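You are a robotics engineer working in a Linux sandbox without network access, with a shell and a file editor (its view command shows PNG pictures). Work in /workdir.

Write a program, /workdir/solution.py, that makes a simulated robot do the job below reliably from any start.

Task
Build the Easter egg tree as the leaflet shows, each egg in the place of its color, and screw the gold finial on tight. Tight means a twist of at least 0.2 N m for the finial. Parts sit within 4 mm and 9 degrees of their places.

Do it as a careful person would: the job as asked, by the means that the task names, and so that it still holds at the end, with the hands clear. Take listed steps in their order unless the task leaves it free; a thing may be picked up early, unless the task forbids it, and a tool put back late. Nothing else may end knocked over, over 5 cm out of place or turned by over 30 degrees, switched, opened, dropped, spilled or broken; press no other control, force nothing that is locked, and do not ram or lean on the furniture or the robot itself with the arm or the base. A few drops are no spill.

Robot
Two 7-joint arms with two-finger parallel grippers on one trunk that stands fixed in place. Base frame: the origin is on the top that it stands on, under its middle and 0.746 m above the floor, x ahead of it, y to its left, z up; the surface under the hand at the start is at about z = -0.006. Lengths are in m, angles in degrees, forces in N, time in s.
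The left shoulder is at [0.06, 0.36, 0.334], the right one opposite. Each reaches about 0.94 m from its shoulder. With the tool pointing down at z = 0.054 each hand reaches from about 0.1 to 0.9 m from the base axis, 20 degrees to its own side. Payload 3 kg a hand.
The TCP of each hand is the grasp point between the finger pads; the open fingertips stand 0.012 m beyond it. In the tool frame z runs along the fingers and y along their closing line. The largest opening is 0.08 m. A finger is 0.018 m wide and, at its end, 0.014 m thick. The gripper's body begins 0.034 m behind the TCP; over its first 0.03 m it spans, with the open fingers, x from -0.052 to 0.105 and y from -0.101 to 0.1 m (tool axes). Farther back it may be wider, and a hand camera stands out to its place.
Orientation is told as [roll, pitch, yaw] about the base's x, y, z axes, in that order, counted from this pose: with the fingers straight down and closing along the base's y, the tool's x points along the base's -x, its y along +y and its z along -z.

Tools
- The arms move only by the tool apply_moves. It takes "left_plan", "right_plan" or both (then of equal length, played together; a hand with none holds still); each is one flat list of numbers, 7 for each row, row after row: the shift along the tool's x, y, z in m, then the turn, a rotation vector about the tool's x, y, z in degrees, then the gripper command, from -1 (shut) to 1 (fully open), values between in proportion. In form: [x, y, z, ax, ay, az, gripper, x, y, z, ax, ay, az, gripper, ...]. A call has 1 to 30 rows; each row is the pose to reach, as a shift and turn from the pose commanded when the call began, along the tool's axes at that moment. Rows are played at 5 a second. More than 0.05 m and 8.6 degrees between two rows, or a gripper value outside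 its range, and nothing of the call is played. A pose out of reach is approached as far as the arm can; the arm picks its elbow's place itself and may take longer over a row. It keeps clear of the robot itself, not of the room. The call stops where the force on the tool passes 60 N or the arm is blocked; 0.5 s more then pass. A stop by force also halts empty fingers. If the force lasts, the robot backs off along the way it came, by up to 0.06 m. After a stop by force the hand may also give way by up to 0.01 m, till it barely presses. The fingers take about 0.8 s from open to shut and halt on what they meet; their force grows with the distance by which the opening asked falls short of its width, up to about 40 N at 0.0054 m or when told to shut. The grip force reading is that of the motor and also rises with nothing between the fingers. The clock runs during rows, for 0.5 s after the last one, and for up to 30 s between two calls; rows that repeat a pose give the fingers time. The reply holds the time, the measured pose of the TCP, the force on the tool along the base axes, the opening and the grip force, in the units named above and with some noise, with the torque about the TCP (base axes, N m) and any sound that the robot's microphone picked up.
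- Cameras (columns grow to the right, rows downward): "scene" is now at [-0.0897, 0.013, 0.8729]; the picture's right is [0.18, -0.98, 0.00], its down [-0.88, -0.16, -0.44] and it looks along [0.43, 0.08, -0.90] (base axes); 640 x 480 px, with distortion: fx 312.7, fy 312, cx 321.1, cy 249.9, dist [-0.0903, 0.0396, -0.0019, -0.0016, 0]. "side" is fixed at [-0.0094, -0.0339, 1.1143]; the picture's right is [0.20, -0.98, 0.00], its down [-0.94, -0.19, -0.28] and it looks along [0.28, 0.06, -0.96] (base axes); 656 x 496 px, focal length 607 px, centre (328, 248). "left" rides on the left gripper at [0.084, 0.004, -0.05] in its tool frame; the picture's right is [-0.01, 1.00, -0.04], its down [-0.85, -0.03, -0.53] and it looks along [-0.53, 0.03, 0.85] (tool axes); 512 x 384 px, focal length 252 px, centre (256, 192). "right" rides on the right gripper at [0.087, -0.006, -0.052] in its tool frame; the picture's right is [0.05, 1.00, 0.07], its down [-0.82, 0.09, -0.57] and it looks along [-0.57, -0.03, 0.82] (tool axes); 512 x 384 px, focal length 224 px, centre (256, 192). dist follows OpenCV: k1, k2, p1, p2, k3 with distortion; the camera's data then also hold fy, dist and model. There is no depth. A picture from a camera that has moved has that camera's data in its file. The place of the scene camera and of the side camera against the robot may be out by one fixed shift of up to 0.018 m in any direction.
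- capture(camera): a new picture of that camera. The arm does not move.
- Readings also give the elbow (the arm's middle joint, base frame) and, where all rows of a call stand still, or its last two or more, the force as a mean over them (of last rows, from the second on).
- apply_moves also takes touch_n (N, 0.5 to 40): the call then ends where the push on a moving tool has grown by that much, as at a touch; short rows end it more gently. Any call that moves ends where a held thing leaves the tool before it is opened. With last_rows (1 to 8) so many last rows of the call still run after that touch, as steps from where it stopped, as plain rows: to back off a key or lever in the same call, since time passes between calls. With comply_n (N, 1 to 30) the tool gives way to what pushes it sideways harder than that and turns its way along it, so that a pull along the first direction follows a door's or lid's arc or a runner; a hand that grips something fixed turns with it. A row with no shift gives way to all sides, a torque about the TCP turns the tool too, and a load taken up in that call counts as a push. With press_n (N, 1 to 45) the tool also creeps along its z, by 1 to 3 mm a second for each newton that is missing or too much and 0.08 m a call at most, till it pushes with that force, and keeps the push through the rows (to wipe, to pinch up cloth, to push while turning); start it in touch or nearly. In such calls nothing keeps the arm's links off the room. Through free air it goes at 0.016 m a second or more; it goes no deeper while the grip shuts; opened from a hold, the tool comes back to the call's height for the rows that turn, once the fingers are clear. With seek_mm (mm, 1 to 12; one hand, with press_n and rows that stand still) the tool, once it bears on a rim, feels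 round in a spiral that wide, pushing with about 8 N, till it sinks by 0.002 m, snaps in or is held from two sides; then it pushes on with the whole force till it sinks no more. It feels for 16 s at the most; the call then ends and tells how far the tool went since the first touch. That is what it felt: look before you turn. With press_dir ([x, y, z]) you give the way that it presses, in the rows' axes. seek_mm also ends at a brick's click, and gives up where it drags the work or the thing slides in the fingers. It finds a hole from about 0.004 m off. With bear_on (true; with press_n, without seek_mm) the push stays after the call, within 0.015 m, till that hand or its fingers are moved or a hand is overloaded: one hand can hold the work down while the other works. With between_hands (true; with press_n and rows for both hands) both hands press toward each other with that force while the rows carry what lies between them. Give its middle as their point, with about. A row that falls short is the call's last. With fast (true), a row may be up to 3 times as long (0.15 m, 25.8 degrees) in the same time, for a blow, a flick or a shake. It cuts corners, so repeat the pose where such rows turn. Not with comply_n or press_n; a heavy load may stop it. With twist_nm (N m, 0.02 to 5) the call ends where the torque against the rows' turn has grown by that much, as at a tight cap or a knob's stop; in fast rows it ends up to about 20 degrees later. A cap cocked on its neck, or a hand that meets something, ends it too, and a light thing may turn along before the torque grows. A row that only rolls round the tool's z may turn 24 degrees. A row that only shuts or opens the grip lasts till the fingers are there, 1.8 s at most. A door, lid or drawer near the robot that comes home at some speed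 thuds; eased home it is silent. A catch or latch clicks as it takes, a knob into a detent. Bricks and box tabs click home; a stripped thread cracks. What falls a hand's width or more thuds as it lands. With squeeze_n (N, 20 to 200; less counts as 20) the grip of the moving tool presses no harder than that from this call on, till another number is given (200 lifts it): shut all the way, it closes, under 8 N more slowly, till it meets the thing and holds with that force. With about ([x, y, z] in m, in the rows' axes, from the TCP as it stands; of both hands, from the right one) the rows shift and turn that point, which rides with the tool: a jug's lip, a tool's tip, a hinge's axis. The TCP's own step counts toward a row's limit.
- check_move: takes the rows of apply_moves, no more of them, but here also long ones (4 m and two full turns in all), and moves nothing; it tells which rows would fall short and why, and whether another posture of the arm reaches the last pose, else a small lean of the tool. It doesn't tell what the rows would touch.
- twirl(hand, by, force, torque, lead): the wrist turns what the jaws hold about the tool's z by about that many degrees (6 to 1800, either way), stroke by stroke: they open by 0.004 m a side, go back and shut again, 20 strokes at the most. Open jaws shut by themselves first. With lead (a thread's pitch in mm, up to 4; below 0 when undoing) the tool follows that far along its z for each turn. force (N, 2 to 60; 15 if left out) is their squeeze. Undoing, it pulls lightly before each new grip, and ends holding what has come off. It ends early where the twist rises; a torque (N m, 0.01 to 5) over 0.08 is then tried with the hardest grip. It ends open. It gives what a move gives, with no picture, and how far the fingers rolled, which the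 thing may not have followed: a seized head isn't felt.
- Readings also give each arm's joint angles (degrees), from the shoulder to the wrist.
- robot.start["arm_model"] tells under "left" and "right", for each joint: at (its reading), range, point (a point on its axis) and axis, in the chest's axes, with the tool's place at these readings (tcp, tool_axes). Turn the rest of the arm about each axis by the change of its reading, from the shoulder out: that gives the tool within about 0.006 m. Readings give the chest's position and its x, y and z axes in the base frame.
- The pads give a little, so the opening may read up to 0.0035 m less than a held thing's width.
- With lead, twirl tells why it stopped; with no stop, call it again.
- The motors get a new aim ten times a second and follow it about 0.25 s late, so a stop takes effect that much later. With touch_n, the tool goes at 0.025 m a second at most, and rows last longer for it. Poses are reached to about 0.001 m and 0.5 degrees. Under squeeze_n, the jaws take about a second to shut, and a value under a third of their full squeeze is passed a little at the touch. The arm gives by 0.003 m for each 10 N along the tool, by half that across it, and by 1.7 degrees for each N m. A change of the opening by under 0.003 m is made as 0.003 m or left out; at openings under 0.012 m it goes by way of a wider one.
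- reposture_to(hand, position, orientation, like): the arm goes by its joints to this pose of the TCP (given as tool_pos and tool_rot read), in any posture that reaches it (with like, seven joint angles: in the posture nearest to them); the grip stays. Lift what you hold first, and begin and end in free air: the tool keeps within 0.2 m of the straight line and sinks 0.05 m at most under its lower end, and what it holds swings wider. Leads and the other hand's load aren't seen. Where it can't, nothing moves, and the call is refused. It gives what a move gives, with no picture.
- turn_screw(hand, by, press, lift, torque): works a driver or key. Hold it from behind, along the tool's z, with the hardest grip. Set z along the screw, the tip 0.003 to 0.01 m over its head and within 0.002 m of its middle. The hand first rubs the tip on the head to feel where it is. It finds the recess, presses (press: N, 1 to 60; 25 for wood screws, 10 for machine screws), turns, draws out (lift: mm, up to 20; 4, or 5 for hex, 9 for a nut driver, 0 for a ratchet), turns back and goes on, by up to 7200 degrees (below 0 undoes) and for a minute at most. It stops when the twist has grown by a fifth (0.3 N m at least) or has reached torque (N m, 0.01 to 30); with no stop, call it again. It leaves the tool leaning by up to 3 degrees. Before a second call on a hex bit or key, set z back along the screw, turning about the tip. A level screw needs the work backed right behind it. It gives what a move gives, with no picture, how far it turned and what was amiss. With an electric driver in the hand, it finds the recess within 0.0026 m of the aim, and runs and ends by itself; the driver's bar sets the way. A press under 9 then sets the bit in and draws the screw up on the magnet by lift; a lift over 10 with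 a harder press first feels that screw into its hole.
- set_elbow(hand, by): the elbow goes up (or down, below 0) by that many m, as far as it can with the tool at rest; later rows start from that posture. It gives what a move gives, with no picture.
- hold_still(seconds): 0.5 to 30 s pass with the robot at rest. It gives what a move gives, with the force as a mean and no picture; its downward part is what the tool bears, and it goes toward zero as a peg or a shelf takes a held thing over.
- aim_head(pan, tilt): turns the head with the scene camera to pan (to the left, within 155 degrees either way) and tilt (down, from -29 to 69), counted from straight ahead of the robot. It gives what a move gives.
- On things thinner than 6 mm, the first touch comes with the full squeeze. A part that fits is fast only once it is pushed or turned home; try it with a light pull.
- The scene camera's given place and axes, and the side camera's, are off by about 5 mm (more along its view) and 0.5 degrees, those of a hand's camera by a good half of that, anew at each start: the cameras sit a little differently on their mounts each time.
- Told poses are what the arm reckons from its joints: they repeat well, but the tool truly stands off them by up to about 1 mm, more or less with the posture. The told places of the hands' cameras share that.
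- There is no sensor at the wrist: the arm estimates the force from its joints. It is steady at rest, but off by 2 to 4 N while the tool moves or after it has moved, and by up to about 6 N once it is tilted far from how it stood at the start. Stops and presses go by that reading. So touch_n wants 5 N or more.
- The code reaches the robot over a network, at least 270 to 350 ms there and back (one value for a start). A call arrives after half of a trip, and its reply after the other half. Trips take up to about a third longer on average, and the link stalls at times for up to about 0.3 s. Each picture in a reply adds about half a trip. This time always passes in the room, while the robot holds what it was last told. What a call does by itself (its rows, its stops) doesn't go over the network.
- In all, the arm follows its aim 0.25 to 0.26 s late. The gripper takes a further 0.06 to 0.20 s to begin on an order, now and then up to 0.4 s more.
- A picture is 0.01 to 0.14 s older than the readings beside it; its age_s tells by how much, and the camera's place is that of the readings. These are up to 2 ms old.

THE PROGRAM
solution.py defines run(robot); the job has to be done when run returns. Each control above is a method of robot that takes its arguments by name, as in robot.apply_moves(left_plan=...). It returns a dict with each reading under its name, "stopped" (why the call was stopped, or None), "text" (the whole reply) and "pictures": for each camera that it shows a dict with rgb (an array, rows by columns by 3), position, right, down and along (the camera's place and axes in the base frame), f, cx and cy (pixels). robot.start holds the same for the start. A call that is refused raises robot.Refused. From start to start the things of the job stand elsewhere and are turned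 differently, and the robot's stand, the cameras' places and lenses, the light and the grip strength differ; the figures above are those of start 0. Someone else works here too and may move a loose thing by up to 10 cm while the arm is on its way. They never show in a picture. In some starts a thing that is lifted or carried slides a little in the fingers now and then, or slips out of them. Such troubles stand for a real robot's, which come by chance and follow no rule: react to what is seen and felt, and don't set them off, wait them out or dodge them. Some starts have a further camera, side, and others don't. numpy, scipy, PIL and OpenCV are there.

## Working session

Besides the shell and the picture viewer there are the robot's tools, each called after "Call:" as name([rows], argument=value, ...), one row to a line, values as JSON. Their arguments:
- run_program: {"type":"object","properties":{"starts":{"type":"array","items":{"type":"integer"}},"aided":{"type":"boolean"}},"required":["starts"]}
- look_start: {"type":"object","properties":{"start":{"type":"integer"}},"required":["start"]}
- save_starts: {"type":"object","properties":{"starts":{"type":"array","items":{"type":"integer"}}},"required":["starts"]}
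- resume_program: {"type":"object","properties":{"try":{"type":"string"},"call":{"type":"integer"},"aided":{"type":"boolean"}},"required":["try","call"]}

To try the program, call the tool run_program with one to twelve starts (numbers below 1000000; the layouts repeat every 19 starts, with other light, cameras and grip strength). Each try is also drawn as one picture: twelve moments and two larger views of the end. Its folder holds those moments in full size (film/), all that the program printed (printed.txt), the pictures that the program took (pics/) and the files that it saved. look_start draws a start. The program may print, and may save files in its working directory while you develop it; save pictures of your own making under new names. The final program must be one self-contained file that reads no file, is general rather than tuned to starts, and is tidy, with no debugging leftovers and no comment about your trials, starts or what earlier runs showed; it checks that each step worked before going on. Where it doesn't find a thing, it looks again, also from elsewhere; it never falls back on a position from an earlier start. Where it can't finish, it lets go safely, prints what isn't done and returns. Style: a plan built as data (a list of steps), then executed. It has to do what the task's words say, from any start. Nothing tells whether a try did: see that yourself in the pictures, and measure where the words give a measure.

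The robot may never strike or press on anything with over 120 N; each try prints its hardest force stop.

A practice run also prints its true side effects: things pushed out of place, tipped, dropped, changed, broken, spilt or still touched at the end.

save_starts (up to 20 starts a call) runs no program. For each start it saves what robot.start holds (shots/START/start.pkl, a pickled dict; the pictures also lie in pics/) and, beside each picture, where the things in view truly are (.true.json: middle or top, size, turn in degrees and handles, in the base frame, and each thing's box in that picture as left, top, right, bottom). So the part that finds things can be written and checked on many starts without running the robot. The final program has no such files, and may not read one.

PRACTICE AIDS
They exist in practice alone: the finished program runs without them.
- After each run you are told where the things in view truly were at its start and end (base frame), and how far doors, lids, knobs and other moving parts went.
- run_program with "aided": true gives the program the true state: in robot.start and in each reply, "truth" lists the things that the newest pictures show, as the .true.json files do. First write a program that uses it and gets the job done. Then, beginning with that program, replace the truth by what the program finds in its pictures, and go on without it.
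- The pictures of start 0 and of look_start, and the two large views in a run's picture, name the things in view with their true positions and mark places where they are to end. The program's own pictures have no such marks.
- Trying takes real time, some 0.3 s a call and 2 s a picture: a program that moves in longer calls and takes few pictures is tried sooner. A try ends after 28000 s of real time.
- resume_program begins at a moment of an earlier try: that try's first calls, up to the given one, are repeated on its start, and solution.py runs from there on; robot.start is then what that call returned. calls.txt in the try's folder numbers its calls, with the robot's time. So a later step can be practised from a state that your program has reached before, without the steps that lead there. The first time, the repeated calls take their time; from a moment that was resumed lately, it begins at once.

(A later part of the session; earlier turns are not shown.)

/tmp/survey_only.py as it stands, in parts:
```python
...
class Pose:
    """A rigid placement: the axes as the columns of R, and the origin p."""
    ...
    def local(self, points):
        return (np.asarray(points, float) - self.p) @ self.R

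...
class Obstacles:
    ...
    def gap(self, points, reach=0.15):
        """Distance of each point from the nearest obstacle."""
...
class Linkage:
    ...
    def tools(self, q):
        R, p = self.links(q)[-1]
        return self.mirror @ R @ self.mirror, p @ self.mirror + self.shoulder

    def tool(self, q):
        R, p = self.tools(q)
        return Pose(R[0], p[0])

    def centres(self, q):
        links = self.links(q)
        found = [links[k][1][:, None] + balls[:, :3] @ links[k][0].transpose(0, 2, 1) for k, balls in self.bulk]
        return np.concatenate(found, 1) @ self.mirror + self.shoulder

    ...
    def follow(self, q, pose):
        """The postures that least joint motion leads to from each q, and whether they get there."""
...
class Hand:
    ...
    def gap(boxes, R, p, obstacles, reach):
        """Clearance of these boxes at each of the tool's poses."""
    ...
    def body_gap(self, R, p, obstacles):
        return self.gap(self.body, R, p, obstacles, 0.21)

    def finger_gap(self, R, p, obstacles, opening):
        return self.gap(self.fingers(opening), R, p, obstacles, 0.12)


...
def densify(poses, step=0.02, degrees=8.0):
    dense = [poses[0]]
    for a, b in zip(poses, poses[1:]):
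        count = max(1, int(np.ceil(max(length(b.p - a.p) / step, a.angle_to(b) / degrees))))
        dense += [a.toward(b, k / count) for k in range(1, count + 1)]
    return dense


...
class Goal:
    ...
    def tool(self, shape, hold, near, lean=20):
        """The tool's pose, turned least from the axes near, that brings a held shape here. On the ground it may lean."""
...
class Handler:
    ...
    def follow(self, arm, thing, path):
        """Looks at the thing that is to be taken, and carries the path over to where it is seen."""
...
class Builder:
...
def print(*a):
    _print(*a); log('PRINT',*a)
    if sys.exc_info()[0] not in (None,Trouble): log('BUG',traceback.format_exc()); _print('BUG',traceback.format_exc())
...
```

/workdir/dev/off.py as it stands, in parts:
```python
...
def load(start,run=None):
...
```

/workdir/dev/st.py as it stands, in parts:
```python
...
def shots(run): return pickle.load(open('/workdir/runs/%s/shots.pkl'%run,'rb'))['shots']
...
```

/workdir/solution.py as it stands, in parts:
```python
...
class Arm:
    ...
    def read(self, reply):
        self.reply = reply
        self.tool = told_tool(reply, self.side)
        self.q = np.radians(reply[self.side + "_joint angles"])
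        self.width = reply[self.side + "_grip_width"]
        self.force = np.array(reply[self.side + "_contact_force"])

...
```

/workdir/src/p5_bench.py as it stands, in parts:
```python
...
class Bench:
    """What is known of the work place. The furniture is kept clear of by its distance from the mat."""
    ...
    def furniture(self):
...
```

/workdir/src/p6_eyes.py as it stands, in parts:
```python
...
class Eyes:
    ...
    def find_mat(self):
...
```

```bash
cd /workdir && cat > dev/bo.py <<'E'
from dev.st import *
class R: pass
S={int(d):pickle.load(open('shots/%s/start.pkl'%d,'rb')) for d in os.listdir('shots')}
S[235]=pickle.load(open('runs/088_start235/shots.pkl','rb'))['start']
for k in sorted(S):
    if len(sys.argv)>1 and k<int(sys.argv[1]): continue
    r=R(); r.start=S[k]; r.capture=lambda camera:r.start; B=Builder(r); B.eyes.find_mat(); b=B.eyes.bench; out=[]
    for a in B.arms:
        room=b.furniture(); L=a.linkage
        def g(q):
            Rr,p=L.tools(q)
            return np.array([(room.gap(L.centres(q))-L.radii).min(),a.hand.body_gap(Rr,p,room)[0],a.hand.finger_gap(Rr,p,room,0.08)[0]])*1000
        loc=b.mat.local(a.tool.p); goal=Pose(a.tool.R,b.mat(np.minimum(loc,Bench.OPEN_AIR))); q=a.q[None]; G=[g(q)]
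        for p in densify([a.tool,goal],0.01)[1:]: q,ok=L.follow(q,p); G.append(g(q))
        G=np.array(G); out.append('%s %s gap %s min %s end %s'%(a.side[0],(loc*1000).round().astype(int),G[0].round().astype(int),G.min(0).round().astype(int),G[-1].round().astype(int)))
    print(k,k%19,' | '.join(out),flush=True)
E
python -m dev.bo
```

```text
0 0 l [233 271 293] gap [20 78 73] min [20 78 73] end [ 60 134 145] | r [ 191 -239  293] gap [ 57 100 106] min [ 57 100 106] end [ 57 133 142]
1 1 l [ 50 367 300] gap [108 212 238] min [108 212 238] end [108 213 238] | r [ 228 -152  321] gap [24 87 85] min [24 87 85] end [ 54 136 143]
2 2 l [117 211 347] gap [ 27 151 198] min [ 27 151 174] end [ 65 165 174] | r [ 189 -183  308] gap [ 44 113 116] min [ 44 113 116] end [ 54 137 146]
3 3 l [109 366 303] gap [ 67 179 189] min [ 67 179 188] end [ 69 180 188] | r [215 -75 354] gap [ -1  73 114] min [ -1  73 114] end [ 39 136 141]
4 4 l [245 231 352] gap [ 0 52 96] min [ 0 52 96] end [ 54 136 145] | r [ 203 -318  261] gap [57 84 78] min [57 84 78] end [ 73 128 123]
5 5 l [201 111 336] gap [ 16  94 116] min [ 16  94 116] end [ 54 136 142] | r [ 244 -351  358] gap [ -6  42 109] min [ -6  42 109] end [ 54 148 150]
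6 6 l [293 112 334] gap [-41  47  57] min [-41  47  57] end [ 54 136 143] | r [  89 -316  351] gap [ 47 151 221] min [ 47 151 196] end [ 73 190 196]
7 7 l [224  80 340] gap [12 68 99] min [12 68 99] end [ 54 136 143] | r [ 168 -374  317] gap [ 36 131 160] min [ 36 131 160] end [ 54 131 166]
8 8 l [230 217 249] gap [38 42 50] min [38 42 50] end [104 111 120] | r [ 214 -248  285] gap [39 80 85] min [39 80 85] end [ 54 129 140]
9 9 l [266 232 362] gap [-15  35  94] min [-15  35  94] end [ 54 136 146] | r [ 248 -245  336] gap [ 4 62 80] min [ 4 62 80] end [ 54 136 144]
10 10 l [150  90 272] gap [ 81 122 128] min [ 81 122 128] end [ 81 122 128] | r [ 173 -276  264] gap [ 76 101 113] min [ 76 101 113] end [ 77 121 133]
11 11 l [153 359 355] gap [  0 128 182] min [  0 128 158] end [ 54 156 158] | r [ 175 -101  347] gap [  6 108 147] min [  6 108 145] end [ 54 137 145]
12 12 l [195 249 299] gap [ 52 103 107] min [ 52 103 107] end [ 55 137 146] | r [ 221 -242  351] gap [  1  69 113] min [  1  69 113] end [ 54 137 147]
13 13 l [250 216 359] gap [-7 43 97] min [-7 43 97] end [ 54 136 143] | r [ 204 -287  286] gap [50 90 89] min [50 90 89] end [ 68 130 135]
14 14 l [274 228 304] gap [-22  66  42] min [-22  66  42] end [ 54 135 144] | r [ 204 -188  356] gap [ -3  70 123] min [ -3  70 123] end [ 54 136 141]
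15 15 l [247 220 348] gap [ 4 54 90] min [ 4 54 90] end [ 54 136 144] | r [ 255 -293  353] gap [-3 44 88] min [-3 44 88] end [ 54 139 143]
16 16 l [123  23 345] gap [ 24 150 189] min [ 24 150 166] end [ 63 159 166] | r [ 165 -344  309] gap [ 44 140 148] min [ 44 140 148] end [ 54 155 156]
17 17 l [273 115 280] gap [-15  50  27] min [-15  50  27] end [ 73 126 133] | r [ 199 -419  254] gap [ 63  87 123] min [ 63  87 123] end [100  87 123]
18 18 l [231 119 287] gap [22 72 65] min [22 72 65] end [ 67 128 135] | r [ 310 -308  322] gap [-58  30  44] min [-58  30  44] end [ 50 143 152]
235 7 l [306 155 360] gap [-55  34  72] min [-55  34  72] end [ 54 136 143] | r [ 212 -341  348] gap [  5  78 127] min [  5  78 127] end [ 54 154 155]
300 15 l [205 197 338] gap [ 14  89 114] min [ 14  89 114] end [ 54 136 143] | r [ 215 -362  358] gap [ -6  62 132] min [ -6  62 132] end [ 54 143 154]
301 16 l [207  31 263] gap [52 68 74] min [52 68 74] end [ 91 117 124] | r [ 144 -437  313] gap [ 42  68 103] min [ 42  68 103] end [ 55  68 104]
302 17 l [263  93 312] gap [-11  77  52] min [-11  77  52] end [ 54 136 143] | r [ 156 -413  278] gap [ 75  92 128] min [ 75  92 128] end [ 76  93 128]
303 18 l [308 131 288] gap [-36  33  11] min [-36  33  11] end [ 66 129 136] | r [ 246 -387  347] gap [  6  56 126] min [  6  56 126] end [ 50 118 154]
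304 0 l [128 211 319] gap [ 43 165 175] min [ 43 155 165] end [ 61 155 165] | r [ 119 -251  348] gap [ 25 148 197] min [ 25 148 172] end [ 49 163 172]
305 1 l [ 43 231 303] gap [112 213 237] min [112 213 235] end [113 216 235] | r [ 263 -170  352] gap [-11  44  84] min [-11  44  84] end [ 31 136 143]
306 2 l [119 228 330] gap [ 38 167 189] min [ 38 163 174] end [ 64 163 174] | r [ 134 -225  349] gap [ 15 146 184] min [ 15 146 160] end [ 58 150 160]
307 3 l [123 348 351] gap [ 20 144 196] min [ 20 144 171] end [ 63 169 171] | r [245 -46 339] gap [ 7 63 82] min [ 7 63 82] end [ 50 136 141]
308 4 l [ 90 182 340] gap [ 51 164 214] min [ 51 164 193] end [ 80 187 193] | r [ 142 -189  336] gap [ 22 135 167] min [ 22 135 149] end [ 56 142 149]
309 5 l [288 137 314] gap [-35  53  39] min [-35  53  39] end [ 54 136 142] | r [ 117 -263  325] gap [ 44 163 183] min [ 44 163 170] end [ 65 164 170]
310 6 l [168  71 309] gap [ 43 128 132] min [ 43 128 132] end [ 54 136 143] | r [ 221 -316  270] gap [36 74 67] min [36 74 67] end [ 70 131 129]
311 7 l [240 144 268] gap [20 51 49] min [20 51 49] end [ 85 120 128] | r [  85 -325  257] gap [ 95 180 185] min [ 95 180 185] end [ 95 180 185]
312 8 l [105 177 355] gap [ 31 145 211] min [ 31 145 184] end [ 71 175 184] | r [ 199 -247  332] gap [ 20  98 121] min [ 20  98 121] end [ 54 137 148]
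313 9 l [163 170 354] gap [ -1 118 159] min [ -1 118 144] end [ 54 136 144] | r [ 138 -282  322] gap [ 36 148 165] min [ 36 147 154] end [ 57 147 154]
314 10 l [128 167 281] gap [ 78 145 152] min [ 78 145 152] end [ 79 145 152] | r [ 149 -294  344] gap [ 12 135 173] min [ 12 135 151] end [ 54 141 151]
315 11 l [195 368 291] gap [ 58 119 122] min [ 58 119 122] end [ 63 158 157] | r [ 235 -129  318] gap [17 85 81] min [17 85 81] end [ 54 137 145]
316 12 l [188 167 350] gap [  2  95 138] min [  2  95 138] end [ 54 137 146] | r [ 206 -218  349] gap [  3  82 123] min [  3  82 123] end [ 54 137 146]
317 13 l [152 196 308] gap [ 46 139 145] min [ 46 136 143] end [ 54 136 143] | r [ 149 -177  297] gap [ 57 135 142] min [ 57 135 142] end [ 57 135 142]
318 14 l [172 316 343] gap [  9 115 155] min [  9 115 152] end [ 54 145 152] | r [ 195 -156  313] gap [ 38 106 110] min [ 38 106 110] end [ 54 136 142]
319 15 l [259 212 312] gap [-6 82 56] min [-6 82 56] end [ 54 136 143] | r [ 228 -364  300] gap [24 89 95] min [24 89 95] end [ 54 142 154]
```

```bash
cd /workdir && cp solution.py dev/solution_v089.py && wc -l solution.py && awk 'length>130' solution.py | wc -l && grep -n -i -E "debug|truth|imwrite|pickle|open\(|\.save\(" solution.py | head -20; python -c "import ast;ast.parse(open('solution.py').read());print('ok')"; python -m pyflakes solution.py 2>/dev/null | head; ls
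```

```text
2546 solution.py
0
ok
dev
log.txt
pics
runs
shots
solution.py
src
start0
view
```

```bash
cd /workdir && grep -n "def back_out" -A45 solution.py; grep -n "OPEN_AIR" solution.py
```

```text
1566:    def back_out(self, arm):
1567-        """A hand may begin close under the wall shelf or beside its brackets, so it feels its way down and straight out."""
1568-        mat = self.bench.mat
1569-        clear = mat(np.minimum(mat.local(arm.tool.p), Bench.OPEN_AIR))
1570-        if length(clear - arm.tool.p) > 5 * MM:
1571-            arm.feel(Pose(arm.tool.R, clear), touch=10, step=0.01)
1572-
1573-    def sheet_pictures(self, arm):
1574-        sheet, pictures = self.bench.sheet, []
1575-        for at, distance, yaw, slope, roll in self.SHEET_VIEWS:
1576-            point, facing = sheet((*at, 0)), heading(-sheet.z)
1577-            options = [(4 * (1 - share) + steeper / 20 + farther * 15, arm,
1578-                        self.aiming(arm, point, distance + farther, facing + share * yaw, slope + steeper, share * roll))
1579-                       for share in (1, 0.8, 0.6) for steeper in (0, 8, 16) for farther in (0, 0.04, 0.08)]
1580-            pictures += self.view_from(point, options)
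1581-        return pictures
1582-
1583-    def sweep(self, arm, spots, distance=0.3):
1584-        points = self.bench.mat([(x, arm.sign * y, 0) for x, y in spots])
1585-        return [picture for point in points for picture in self.look_at(point, distance, 70, arms=[arm])]
1586-
1587-    def round_tree(self, arm, height, distance, slope, yaws):
1588-        point, ahead = self.bench.stand.pose(height * EZ), heading(self.bench.mat.x)
1589-        return [picture for yaw in yaws for picture in self.look_at(point, distance, slope, ahead - arm.sign * yaw, [arm])]
1590-
1591-    def survey(self):
1592-        """Looks over the bench, learns how the hand cameras sit, and measures the kit. Gives the pictures."""
1593-        self.find_mat()
1594-        for arm in self.arms:
1595-            self.back_out(arm)
1596-        bench, pictures = self.bench, []
1597-        for distance in 0.3, 0.24:
1598-            for arm in self.arms[::-1]:
1599-                pictures += self.sweep(arm, self.SWEEP, distance) + self.sheet_pictures(arm)
1600-                pictures += self.round_tree(arm, 0.16, 0.16, 45, (20, 70))
1601-            corrections, doubts, bench.sheet = calibrate(pictures, bench.sheet, bench.SHEET)
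1602-            if max(doubts.values()) < 0.3 * MM:
1603-                break
1604-        else:
1605-            raise Trouble("the hand cameras do not see enough of the leaflet")
1606-        paper = lattice(bench.sheet, (-0.17, 0.02), (0.17, 0.28), 6 * MM)
1607-        for arm in self.arms:
1608-            own = [picture for picture in pictures if picture.name == arm.side]
1609-            arm.mount, self.whites[arm.side] = arm.mount.nudged(corrections[arm.side]), paper_white(own, paper)
1610-            for picture in own:
1611-                picture.pose, picture.white = picture.pose.nudged(corrections[arm.side]), self.whites[arm.side]
1215:    OPEN_AIR = np.array([0.15, np.inf, 0.3])  # up to here an upright hand is well clear of the far wall and its shelf
1569:        clear = mat(np.minimum(mat.local(arm.tool.p), Bench.OPEN_AIR))
```

Call:
run_program(starts=[303,309,305,302,319,300])

```text
start 303: the program ran to its end; ended at 1668 s after 1002 calls; force stops 1, the hardest at 60 N; side effects: none; picture: runs/090_start303/film.png
truly, at the start (base frame, m): longest branch middle [0.338, 0.284, 0.023], turned 84.0 degrees; spacer bead middle [0.147, 0.208, 0.008], turned -166.0 degrees; pink peg egg middle [0.187, -0.144, 0.023], turned 29.0 degrees; blue peg egg middle [0.276, -0.364, 0.015], turned 37.0 degrees; long branch middle [0.46, 0.277, 0.023], turned 78.0 degrees; spacer bead middle [0.441, -0.045, 0.015], turned -135.0 degrees; yellow peg egg middle [0.421, -0.246, 0.023], turned -121.0 degrees; green peg egg middle [0.271, -0.082, 0.023], turned -117.0 degrees; short branch middle [0.254, 0.289, 0.019], turned 57.0 degrees; spacer bead middle [0.142, 0.08, 0.008], turned 145.0 degrees; blue peg egg middle [0.273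, -0.221, 0.023], turned 115.0 degrees; pink peg egg middle [0.365, -0.161, 0.023], turned 107.0 degrees; shortest branch middle [0.381, 0.285, 0.023], turned -99.0 degrees; spacer bead middle [0.125, 0.019, 0.008], turned -80.0 degrees; green peg egg middle [0.268, -0.286, 0.023], turned -95.0 degrees; yellow peg egg middle [0.435, -0.359, 0.015], turned -116.0 degrees
truly, at the end (base frame, m): longest branch middle [0.345, 0.05, 0.057], turned 84.0 degrees; spacer bead middle [0.345, 0.05, 0.141], turned 113.0 degrees; pink peg egg middle [0.356, 0.168, 0.077], turned 90.0 degrees; blue peg egg middle [0.352, 0.121, 0.149], turned 8.0 degrees; long branch middle [0.345, 0.05, 0.093], turned -5.0 degrees; spacer bead middle [0.345, 0.05, 0.106], turned 124.0 degrees; yellow peg egg middle [0.247, 0.059, 0.113], turned 74.0 degrees; green peg egg middle [0.292, 0.054, 0.185], turned -162.0 degrees; short branch middle [0.345, 0.05, 0.128], turned 84.0 degrees; spacer bead middle [0.345, 0.05, 0.177], turned -23.0 degrees; blue peg egg middle [0.333, -0.069, 0.077], turned -155.0 degrees; pink peg egg middle [0.338, -0.022, 0.149], turned 63.0 degrees; shortest branch middle [0.345, 0.05, 0.164], turned -5.0 degrees; spacer bead middle [0.345, 0.05, 0.07], turned -168.0 degrees; green peg egg middle [0.442, 0.04, 0.113], turned -94.0 degrees; yellow peg egg middle [0.398, 0.045, 0.185], turned -176.0 degrees
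To start the finial on its thread: the part has left the left hand.
To start the finial on its thread: the finial cannot be put down as it sits in the hand.
To start the finial on its thread: the part has left the left hand.
The finial takes 0.36 N m.
The tree is built and its finial is tight.

start 309: the program ran to its end; ended at 1540 s after 922 calls; force stops 0; side effects: none; picture: runs/090_start309/film.png
truly, at the start (base frame, m): longest branch middle [0.315, 0.296, 0.024], turned 96.0 degrees; spacer bead middle [0.143, 0.107, 0.009], turned 116.0 degrees; pink peg egg middle [0.489, -0.319, 0.016], turned 14.0 degrees; blue peg egg middle [0.553, -0.302, 0.016], turned -48.0 degrees; long branch middle [0.429, 0.318, 0.024], turned 93.0 degrees; spacer bead middle [0.372, -0.245, 0.016], turned -97.0 degrees; yellow peg egg middle [0.371, -0.158, 0.024], turned -66.0 degrees; green peg egg middle [0.552, -0.162, 0.01], turned 98.0 degrees; short branch middle [0.265, 0.302, 0.024], turned 93.0 degrees; spacer bead middle [0.183, -0.091, 0.009], turned -142.0 degrees; blue peg egg middle [0.479, -0.006, 0.024], turned 126.0 degrees; pink peg egg middle [0.212, 0.206, 0.024], turned 140.0 degrees; shortest branch middle [0.371, 0.303, 0.024], turned 107.0 degrees; spacer bead middle [0.49, 0.05, 0.016], turned -150.0 degrees; green peg egg middle [0.17, 0.288, 0.024], turned 34.0 degrees; yellow peg egg middle [0.457, -0.181, 0.024], turned 23.0 degrees
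truly, at the end (base frame, m): longest branch middle [0.371, 0.074, 0.057], turned 96.0 degrees; spacer bead middle [0.371, 0.073, 0.141], turned 175.0 degrees; pink peg egg middle [0.382, 0.004, 0.148], turned -151.0 degrees; blue peg egg middle [0.362, 0.144, 0.148], turned 72.0 degrees; long branch middle [0.371, 0.074, 0.092], turned 7.0 degrees; spacer bead middle [0.372, 0.074, 0.176], turned -164.0 degrees; yellow peg egg middle [0.275, 0.062, 0.113], turned -51.0 degrees; green peg egg middle [0.32, 0.067, 0.183], turned -177.0 degrees; short branch middle [0.371, 0.074, 0.128], turned 98.0 degrees; spacer bead middle [0.371, 0.074, 0.105], turned 86.0 degrees; blue peg egg middle [0.383, -0.043, 0.078], turned -160.0 degrees; pink peg egg middle [0.359, 0.19, 0.077], turned -70.0 degrees; shortest branch middle [0.372, 0.073, 0.163], turned -172.0 degrees; spacer bead middle [0.371, 0.073, 0.07], turned 179.0 degrees; green peg egg middle [0.467, 0.085, 0.113], turned 34.0 degrees; yellow peg egg middle [0.424, 0.081, 0.183], turned -127.0 degrees
To keep the shortest branch straight: the shortest branch is still askew.
The finial takes 0.33 N m.
The tree is built and its finial is tight.

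start 305: the program ran to its end; ended at 1399 s after 862 calls; force stops 0; side effects: none; picture: runs/090_start305/film.png
truly, at the start (base frame, m): longest branch middle [0.417, 0.273, 0.02], turned 79.0 degrees; spacer bead middle [0.23, -0.021, 0.012], turned -44.0 degrees; pink peg egg middle [0.399, -0.274, 0.02], turned 70.0 degrees; blue peg egg middle [0.349, -0.149, 0.02], turned -6.0 degrees; long branch middle [0.536, 0.258, 0.02], turned 84.0 degrees; spacer bead middle [0.277, 0.33, 0.012], turned 0.0 degrees; yellow peg egg middle [0.317, -0.196, 0.02], turned 153.0 degrees; green peg egg middle [0.559, -0.271, 0.006], turned -106.0 degrees; short branch middle [0.344, 0.281, 0.02], turned 87.0 degrees; spacer bead middle [0.221, 0.176, 0.005], turned 105.0 degrees; blue peg egg middle [0.508, -0.384, 0.012], turned -27.0 degrees; pink peg egg middle [0.448, -0.362, 0.012], turned -31.0 degrees; shortest branch middle [0.471, 0.261, 0.02], turned 82.0 degrees; spacer bead middle [0.485, -0.068, 0.012], turned -145.0 degrees; green peg egg middle [0.382, -0.21, 0.02], turned 105.0 degrees; yellow peg egg middle [0.272, 0.232, 0.02], turned 168.0 degrees
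truly, at the end (base frame, m): longest branch middle [0.419, 0.041, 0.053], turned 86.0 degrees; spacer bead middle [0.419, 0.041, 0.066], turned -67.0 degrees; pink peg egg middle [0.426, 0.158, 0.073], turned -64.0 degrees; blue peg egg middle [0.422, 0.113, 0.144], turned 99.0 degrees; long branch middle [0.419, 0.042, 0.088], turned 178.0 degrees; spacer bead middle [0.419, 0.042, 0.136], turned 178.0 degrees; yellow peg egg middle [0.472, 0.038, 0.179], turned 138.0 degrees; green peg egg middle [0.368, 0.045, 0.179], turned -49.0 degrees; short branch middle [0.419, 0.042, 0.123], turned 88.0 degrees; spacer bead middle [0.419, 0.042, 0.101], turned -90.0 degrees; blue peg egg middle [0.412, -0.075, 0.073], turned -131.0 degrees; pink peg egg middle [0.417, -0.029, 0.144], turned -151.0 degrees; shortest branch middle [0.419, 0.042, 0.159], turned 176.0 degrees; spacer bead middle [0.419, 0.042, 0.172], turned 120.0 degrees; green peg egg middle [0.515, 0.039, 0.109], turned -149.0 degrees; yellow peg egg middle [0.323, 0.046, 0.109], turned 48.0 degrees
The finial takes 0.57 N m.
The tree is built and its finial is tight.

start 302: the program ran to its end; ended at 2348 s after 1335 calls; force stops 0; side effects: none; picture: runs/090_start302/film.png
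truly, at the start (base frame, m): longest branch middle [0.39, 0.215, 0.02], turned 73.0 degrees; spacer bead middle [0.166, 0.209, 0.005], turned -171.0 degrees; pink peg egg middle [0.398, -0.441, 0.013], turned 95.0 degrees; blue peg egg middle [0.297, -0.431, 0.013], turned 106.0 degrees; long branch middle [0.522, 0.204, 0.02], turned 74.0 degrees; spacer bead middle [0.175, 0.028, 0.005], turned 175.0 degrees; yellow peg egg middle [0.32, -0.246, 0.02], turned -36.0 degrees; green peg egg middle [0.334, -0.317, 0.02], turned -130.0 degrees; short branch middle [0.321, 0.229, 0.02], turned -92.0 degrees; spacer bead middle [0.399, -0.205, 0.013], turned -11.0 degrees; blue peg egg middle [0.494, -0.453, 0.013], turned 53.0 degrees; pink peg egg middle [0.49, -0.2, 0.02], turned 43.0 degrees; shortest branch middle [0.443, 0.21, 0.02], turned 85.0 degrees; spacer bead middle [0.145, 0.114, 0.005], turned -96.0 degrees; green peg egg middle [0.231, -0.036, 0.02], turned -118.0 degrees; yellow peg egg middle [0.379, -0.328, 0.02], turned 163.0 degrees
truly, at the end (base frame, m): longest branch middle [0.397, -0.025, 0.055], turned 85.0 degrees; spacer bead middle [0.397, -0.025, 0.142], turned 174.0 degrees; pink peg egg middle [0.408, 0.097, 0.076], turned 140.0 degrees; blue peg egg middle [0.402, 0.049, 0.15], turned 46.0 degrees; long branch middle [0.398, -0.025, 0.092], turned 176.0 degrees; spacer bead middle [0.398, -0.025, 0.069], turned 23.0 degrees; yellow peg egg middle [0.452, -0.028, 0.187], turned -171.0 degrees; green peg egg middle [0.344, -0.021, 0.187], turned -54.0 degrees; short branch middle [0.397, -0.025, 0.129], turned -94.0 degrees; spacer bead middle [0.397, -0.025, 0.105], turned 110.0 degrees; blue peg egg middle [0.387, -0.147, 0.076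], turned -68.0 degrees; pink peg egg middle [0.392, -0.099, 0.15], turned 178.0 degrees; shortest branch middle [0.397, -0.025, 0.165], turned -4.0 degrees; spacer bead middle [0.397, -0.025, 0.179], turned 1.0 degrees; green peg egg middle [0.498, -0.031, 0.113], turned 123.0 degrees; yellow peg egg middle [0.298, -0.018, 0.113], turned -58.0 degrees
To thread a bead on the shortest branch: the bead is not where it was.
A bead is nowhere to be seen.
To thread a bead on the shortest branch: the part for it is not to be found.
A bead is nowhere to be seen.
To thread a bead on the shortest branch: the part for it is not to be found.
A bead is nowhere to be seen.
To thread a bead on the shortest branch: the part for it is not to be found.
A bead is nowhere to be seen.
To thread a bead on the shortest branch: the part for it is not to be found.
A bead is nowhere to be seen.
To thread a bead on the shortest branch: the part for it is not to be found.
The finial takes 0.52 N m.
The tree is built and its finial is tight.

start 319: the program ran to its end; ended at 2629 s after 1419 calls; force stops 0; side effects: none; picture: runs/090_start319/film.png
truly, at the start (base frame, m): longest branch middle [0.31, 0.294, 0.022], turned 93.0 degrees; spacer bead middle [0.173, 0.279, 0.015], turned -173.0 degrees; pink peg egg middle [0.555, -0.244, 0.008], turned -77.0 degrees; blue peg egg middle [0.331, -0.048, 0.022], turned 136.0 degrees; long branch middle [0.445, 0.299, 0.022], turned 97.0 degrees; spacer bead middle [0.12, -0.15, 0.007], turned 175.0 degrees; yellow peg egg middle [0.302, -0.101, 0.022], turned -13.0 degrees; green peg egg middle [0.563, -0.29, 0.008], turned -73.0 degrees; short branch middle [0.26, 0.288, 0.022], turned 95.0 degrees; spacer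 bead middle [0.491, -0.1, 0.015], turned -109.0 degrees; blue peg egg middle [0.427, -0.338, 0.015], turned -165.0 degrees; pink peg egg middle [0.379, -0.203, 0.022], turned -19.0 degrees; shortest branch middle [0.368, 0.299, 0.022], turned 83.0 degrees; spacer bead middle [0.15, -0.085, 0.007], turned -29.0 degrees; green peg egg middle [0.279, 0.009, 0.022], turned -103.0 degrees; yellow peg egg middle [0.351, -0.351, 0.015], turned -67.0 degrees
truly, at the end (base frame, m): longest branch middle [0.371, 0.067, 0.056], turned 96.0 degrees; spacer bead middle [0.37, 0.066, 0.175], turned -56.0 degrees; pink peg egg middle [0.378, -0.004, 0.147], turned 34.0 degrees; blue peg egg middle [0.383, -0.05, 0.076], turned 31.0 degrees; long branch middle [0.371, 0.067, 0.091], turned -174.0 degrees; spacer bead middle [0.37, 0.066, 0.139], turned 131.0 degrees; yellow peg egg middle [0.423, 0.072, 0.182], turned -118.0 degrees; green peg egg middle [0.319, 0.062, 0.182], turned -57.0 degrees; short branch middle [0.37, 0.067, 0.126], turned 96.0 degrees; spacer bead middle [0.371, 0.066, 0.069], turned -78.0 degrees; blue peg egg middle [0.363, 0.138, 0.147], turned -120.0 degrees; pink peg egg middle [0.358, 0.184, 0.076], turned -78.0 degrees; shortest branch middle [0.371, 0.067, 0.162], turned 5.0 degrees; spacer bead middle [0.37, 0.066, 0.104], turned -5.0 degrees; green peg egg middle [0.467, 0.077, 0.112], turned -132.0 degrees; yellow peg egg middle [0.274, 0.056, 0.112], turned 8.0 degrees
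To start the finial on its thread: something nearby is not where it was.
To start the finial on its thread: the part does not come to stand so that it can be taken.
To start the finial on its thread: the part does not come to stand so that it can be taken.
To start the finial on its thread: the part does not come to stand so that it can be taken.
The finial takes 0.53 N m.
To set the pink egg on the short branch: the fingers did not close on the pink egg.
To set the pink egg on the short branch: something nearby is not where it was.
The tree is built and its finial is tight.

start 300: the program ran to its end; ended at 2091 s after 1146 calls; force stops 0; side effects: none; picture: runs/090_start300/film.png
truly, at the start (base frame, m): longest branch middle [0.31, 0.294, 0.022], turned 93.0 degrees; spacer bead middle [0.173, 0.279, 0.015], turned -173.0 degrees; pink peg egg middle [0.543, -0.234, 0.008], turned -51.0 degrees; blue peg egg middle [0.331, -0.048, 0.022], turned 136.0 degrees; long branch middle [0.445, 0.299, 0.022], turned 97.0 degrees; spacer bead middle [0.12, -0.15, 0.007], turned 175.0 degrees; yellow peg egg middle [0.302, -0.101, 0.022], turned -13.0 degrees; green peg egg middle [0.55, -0.311, 0.008], turned -112.0 degrees; short branch middle [0.26, 0.288, 0.022], turned 95.0 degrees; spacer bead middle [0.491, -0.1, 0.015], turned -109.0 degrees; blue peg egg middle [0.427, -0.338, 0.015], turned -165.0 degrees; pink peg egg middle [0.379, -0.203, 0.022], turned -19.0 degrees; shortest branch middle [0.368, 0.299, 0.022], turned 83.0 degrees; spacer bead middle [0.15, -0.085, 0.007], turned -29.0 degrees; green peg egg middle [0.279, 0.009, 0.022], turned -103.0 degrees; yellow peg egg middle [0.351, -0.351, 0.015], turned -67.0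 degrees
truly, at the end (base frame, m): longest branch middle [0.371, 0.069, 0.056], turned 95.0 degrees; spacer bead middle [0.372, 0.069, 0.175], turned 93.0 degrees; pink peg egg middle [0.376, -0.002, 0.147], turned -33.0 degrees; blue peg egg middle [0.381, -0.048, 0.076], turned -29.0 degrees; long branch middle [0.371, 0.069, 0.091], turned 5.0 degrees; spacer bead middle [0.371, 0.069, 0.139], turned -102.0 degrees; yellow peg egg middle [0.424, 0.074, 0.182], turned -118.0 degrees; green peg egg middle [0.319, 0.065, 0.182], turned 10.0 degrees; short branch middle [0.371, 0.069, 0.126], turned 95.0 degrees; spacer bead middle [0.371, 0.069, 0.069], turned -110.0 degrees; blue peg egg middle [0.366, 0.14, 0.147], turned -89.0 degrees; pink peg egg middle [0.361, 0.187, 0.076], turned -33.0 degrees; shortest branch middle [0.371, 0.069, 0.162], turned 5.0 degrees; spacer bead middle [0.371, 0.069, 0.104], turned -121.0 degrees; green peg egg middle [0.468, 0.078, 0.112], turned -133.0 degrees; yellow peg egg middle [0.274, 0.061, 0.112], turned 8.0 degrees
To start the finial on its thread: the part does not come to stand so that it can be taken.
The finial takes 0.46 N m.
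The blue egg is hard to make out in the hand.
To set the blue egg on the short branch: the hand met something on its way to the blue egg.
The tree is built and its finial is tight.
```

```bash
cd /workdir; ls runs/090_start303; grep -n -i -E "stop|60" runs/090_start303/calls.txt | head -20; cat runs/090_start303/printed.txt | head -30; sed -n 1,200p dev/meas.py | tail -70
```

```text
calls.txt
film
film.png
pics
printed.txt
solution.py
60:60 99.5 s reposture_to
85:85 160.0 s apply_moves
160:160 312.4 s reposture_to
260:260 462.9 s capture
323:323 560.9 s apply_moves
347:347 600.1 s reposture_to
348:348 601.8 s reposture_to
349:349 605.1 s reposture_to
350:350 607.5 s reposture_to
351:351 607.9 s capture
352:352 609.4 s apply_moves
353:353 609.7 s capture
360:360 620.8 s apply_moves
420:420 760.1 s capture
460:460 864.5 s apply_moves
524:524 960.9 s apply_moves
560:560 1015.4 s apply_moves
600:600 1078.7 s apply_moves
601:601 1080.3 s apply_moves
602:602 1081.3 s apply_moves
To start the finial on its thread: the part has left the left hand.
To start the finial on its thread: the finial cannot be put down as it sits in the hand.
To start the finial on its thread: the part has left the left hand.
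The finial takes 0.36 N m.
The tree is built and its finial is tight.
from dev.st import *
import json
def pics(run,lo,hi):
    out=[]
    for f in sorted(glob.glob('/workdir/runs/%s/pics/*.json'%run)):
        n,cam=os.path.basename(f)[:-5].split('_')
        if cam in SIDES and lo<=int(n)<hi:
            d=json.load(open(f)); d['rgb']=cv2.imread(f[:-5]+'.png')[...,::-1]; out.append(Picture(d,told_camera(d),cam))
    return out
END={ # true end places of the outer eggs (pink, blue | green, yellow) and the inner ones (blue, pink | yellow, green), and of the post
 '051_start9':[(373,161),(392,-81),(481,47),(283,33),(377,113),(386,-33),(436,43),(328,37),(382,40)],
 '051_start10':[(435,130),(397,-101),(511,0),(322,27),(426,84),(407,-56),(467,6),(365,21),(416,14)],
 '051_start11':[(352,187),(357,-47),(450,73),(258,68),(353,141),(355,-1),(406,70),(302,71),(354,70)],
 '051_start12':[(368,140),(358,-95),(459,18),(266,26),(366,93),(361,-49),(416,20),(311,23),(363,22)],
 '051_start13':[(375,171),(399,-71),(486,60),(287,41),(381,123),(393,-23),(441,52),(333,48),(387,50)],
 '052_start14':[(386,108),(414,-132),(500,0),(302,-22),(393,61),(409,-83),(454,-5),(347,-17),(401,-11)],
 '052_start15':[(357,184),(383,-50),(466,78),(274,56),(361,138),(379,-3),(422,75),(318,62),(370,68)],
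 '052_start16':[(398,102),(366,-144),(483,-36),(281,-8),(393,52),(372,-96),(436,-30),(327,-15),(382,-22)],
 '052_start17':[(412,96),(384,-147),(498,-35),(299,-14),(406,49),(392,-98),(452,-34),(344,-16),(398,-25)],
 '052_start18':[(336,158),(358,-78),(445,50),(250,29),(342,112),(352,-31),(400,45),(294,35),(347,40)]}
END={
 '072_start209':[(396,207),(406,-45),(505,84),(298,78),(399,157),(403,5),(458,81),(346,80),(401,81)],
 '072_start211':[(374,169),(378,-69),(474,53),(278,48),(374,122),(378,-22),(430,50),(323,50),(376,50)],
 '072_start213':[(389,219),(419,-28),(507,110),(303,84),(396,172),(415,22),(460,101),(349,90),(405,96.5)],
 '072_start214':[(370,189),(386,-45),(474,78),(282,66),(375,143),(381,2),(430,72),(326,72),(378,72)],
 '072_start215':[(371,186),(377,-51),(472,66),(277,69),(377,139),(372,-4),(427,64),(322,71),(374,67)],
 '072_start216':[(376,106),(361,-133),(468,-22),(270,-6),(376,59),(362,-86),(423,-21),(317,-6),(369,-14)],
 '073_start218':[(381,160),(389,-82),(484,39),(286,38),(385,111),(385,-35),(438,39),(331,39),(385,38.5)],
 '073_start220':[(347,181),(355,-53),(446,66),(254,60),(349,134),(354,-7),(403,65),(299,62),(350.5,64)],
 '073_start222':[(381,170),(402,-71),(490,58),(292,42),(389,122),(393,-24),(445,49),(337,51),(391,49.3)],
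 '073_start224':[(363,185),(380,-51),(468,74),(275,59),(366,138),(377,-4),(424,70),(320,64),(371.5,66.7)]}
END={
 '085_start234':[(364,185),(384,-51),(470,73),(277,60),(369,137),(377,-5),(426,69),(322,64),(373.5,66.2)],
 '085_start241':[(373,172),(400,-70),(485,60),(287,40),(380,123),(392,-23),(440,55),(332,46),(386,50.3)],
 '085_start210':[(432,160),(413,-74),(519,36),(327,50),(429,113),(417,-27),(475,37),(371,49),(423,43.3)],
 '085_start212':[(438,171),(411,-77),(526,35),(323,59),(435,121),(415,-27),(480,40),(370,55),(425,47.4)],
 '085_start217':[(419,162),(413,-80),(516,37),(316,46),(420,114),(413,-32),(470,38),(362,46),(416,41.6)],
 '085_start219':[(423,131),(400,-101),(508,5),(318,24),(420,85),(406,-56),(464,10),(361,20),(412.7,15)],
}
END={
 '086_start221':[(363,142),(365,-94),(462,23),(269,24),(365,94),(366,-47),(418,23),(312,25),(365,23.6)],
 '086_start223':[(380,111),(417,-127),(496,8),(301,-22),(391,65),(407,-79),(453,-3),(345,-12),(398.8,-7.6)],
 '086_start225':[(390,104),(372,-144),(483,-27),(280,-14),(388,55),(375,-94),(435,-25),(326,-14),(381,-20)],
 '086_start226':[(406,97),(389,-146),(498,-31),(297,-17),(404,49),(392,-99),(452,-29),(344,-21),(398,-24.9)],
 '086_start227':[(357,168),(336,-68),(445,39),(250,60),(357,122),(338,-21),(399,43),(294,57),(347,50)],
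 '086_start232':[(389,219),(418,-28),(506,106),(302,87),(397,171),(410,21),(459,99),(348,93),(403.8,95.4)],
}
if __name__=='__main__':
  for run in list(END)[int(sys.argv[1]):int(sys.argv[2])]:
    d=json.load(open('/workdir/runs/%s/pics/001_scene.json'%run)); d['rgb']=cv2.imread('/workdir/runs/%s/pics/001_scene.png'%run)[...,::-1]
    kit=Kit(0.96); mat,_=locate_mat(Picture(d,told_camera(d),'scene'),np.array(Kit.MAT[:2])*kit.mm)
    bench=Bench(kit,mat); P=pics(run,2,200)[:25]
    c,_,bench.sheet=calibrate(P,bench.sheet,bench.SHEET)
    for p in P: p.pose=p.pose.nudged(c[p.name])
    Finder(bench,NO_BALLS).measure_mat(P); yaw=heading(bench.mat.x); E=np.array(END[run],float)
    want=[E[8]+s*r*bench.kit.scale*level(yaw+a)[:2] for r,a in zip(Kit.PEG_RADII,(90,0,90,0)) for s in (1,-1)]
    off=[round(wrap(heading(E[2*k]-E[2*k+1])-yaw,90),1) for k in range(4)]
    print(run,'mat yaw %.1f'%yaw,'post moved %.1f mm'%length(E[8]-1000*bench.stand.pose.p[:2]),'branch deg',off,'worst egg %.1f mm'%length(E[:8]-want).max(),flush=True)
```

View /workdir/runs/090_start303/film.png

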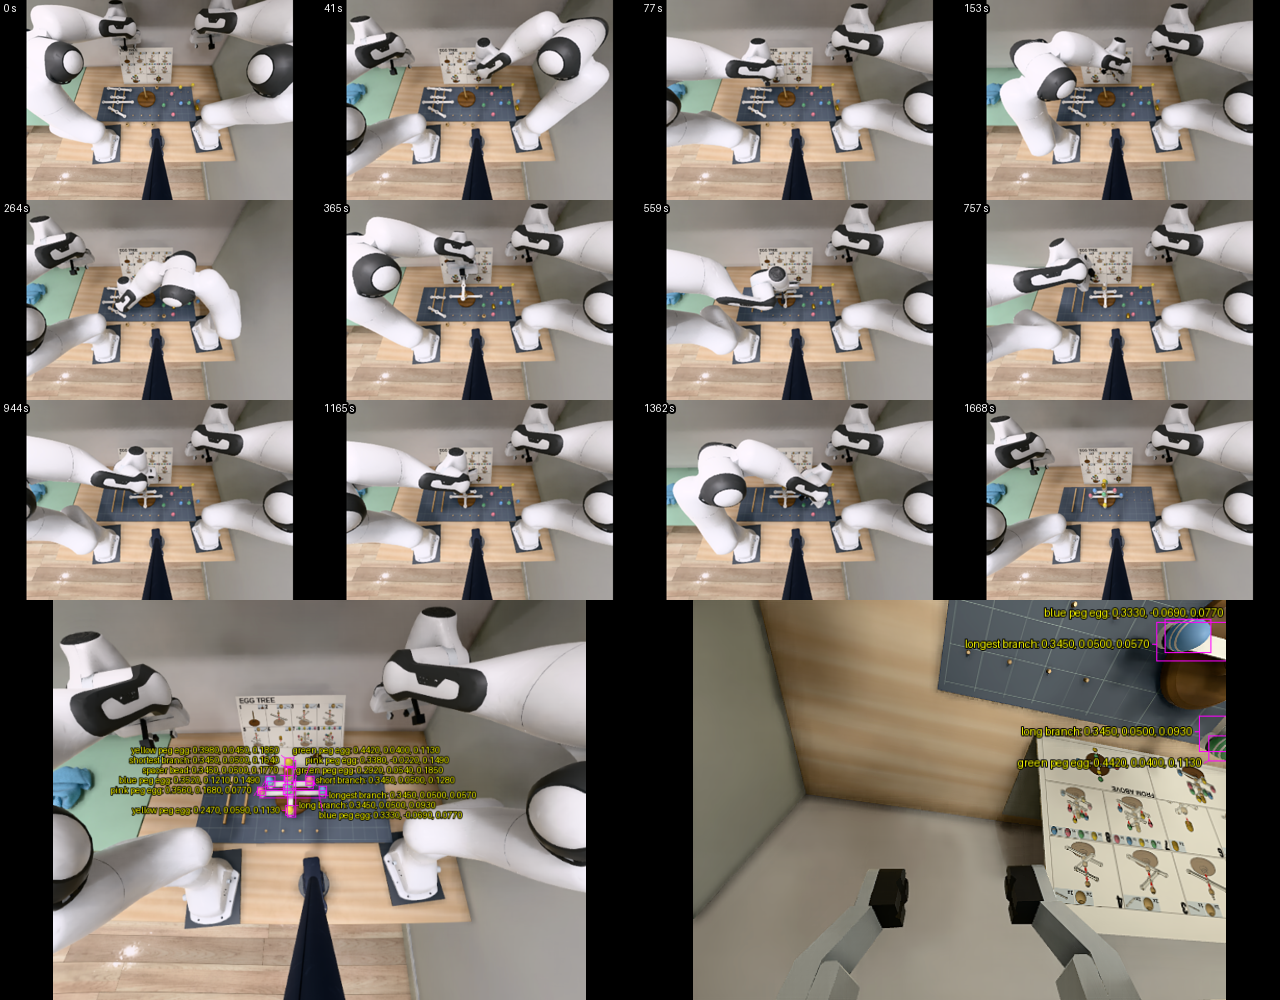

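```bash
cd /workdir && head -40 runs/090_start303/calls.txt; awk '{print $4}' runs/090_start303/calls.txt | sort | uniq -c; awk 'NF>4' runs/090_start303/calls.txt | head; ls runs/090_start303/pics | head -20; ls runs/090_start303/pics | wc -l; grep -n "stopped" solution.py
```

```text
1 0.2 s capture
2 7.8 s apply_moves
3 12.9 s apply_moves
4 15.1 s reposture_to
5 17.4 s reposture_to
6 17.7 s capture
7 19.6 s reposture_to
8 19.9 s capture
9 22.5 s reposture_to
10 22.9 s capture
11 25.0 s reposture_to
12 25.4 s capture
13 27.5 s reposture_to
14 27.9 s capture
15 30.2 s reposture_to
16 30.5 s capture
17 33.3 s reposture_to
18 33.6 s capture
19 35.4 s reposture_to
20 38.0 s reposture_to
21 38.3 s capture
22 41.0 s reposture_to
23 41.2 s capture
24 43.2 s reposture_to
25 43.6 s capture
26 45.9 s reposture_to
27 48.0 s reposture_to
28 48.3 s capture
29 50.8 s reposture_to
30 51.1 s capture
31 53.8 s reposture_to
32 56.3 s reposture_to
33 56.6 s capture
34 58.9 s reposture_to
35 61.0 s reposture_to
36 63.4 s reposture_to
37 63.7 s capture
38 66.0 s reposture_to
39 66.4 s capture
40 68.7 s reposture_to
    529 apply_moves
    197 capture
      2 hold_still
    274 reposture_to
000_left.json
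000_left.png
000_right.json
000_right.png
000_scene.json
000_scene.png
000_side.json
000_side.png
001_scene.json
001_scene.png
008_right.json
008_right.png
011_right.json
011_right.png
013_right.json
013_right.png
016_right.json
016_right.png
018_right.json
018_right.png
402
418:            if reply["stopped"]:
539:        if self.reply["stopped"] or length(self.tool.p - pose.p) > 4 * MM or self.tool.angle_to(pose) > 2:
541:            raise Trouble(f"the {self.side} arm did not arrive: {self.reply['stopped'] or 'it fell short'}")
545:        """Plays one row for each pose; tells whether the call was stopped or fell short."""
555:            halted = self.reply["stopped"] or rows[:, :6].any() and "out of reach" in self.reply["text"]
```

```bash
cd /workdir && ls src; wc -l src/*; cat dev/build.sh
```

```text
p0_head.py
p1_arm.py
p2_picture.py
p3_shapes.py
p4_fit.py
p5_bench.py
p6_eyes.py
p7_hands.py
p8_job.py
   135 src/p0_head.py
   578 src/p1_arm.py
   169 src/p2_picture.py
   160 src/p3_shapes.py
   132 src/p4_fit.py
   290 src/p5_bench.py
   189 src/p6_eyes.py
   536 src/p7_hands.py
   352 src/p8_job.py
  2541 total
#!/bin/sh
cd /workdir
join() { for f in "$@"; do cat $f; done; }
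python - "$@" <<'P'
import glob,sys,re
text='\n\n\n'.join(open(f).read().strip('\n') for f in sorted(glob.glob('src/p*.py')))+'\n'
if len(sys.argv)>1:
    text+=open('dev/spy.py').read()+open('dev/debug.py').read()
    if len(sys.argv)>2: text=text.replace('RESUME=None','RESUME=%r'%('/workdir/'+sys.argv[2]))
open('solution.py','w').write(text); compile(text,'solution.py','exec'); print(len(text.split('\n')),'lines')
P
```

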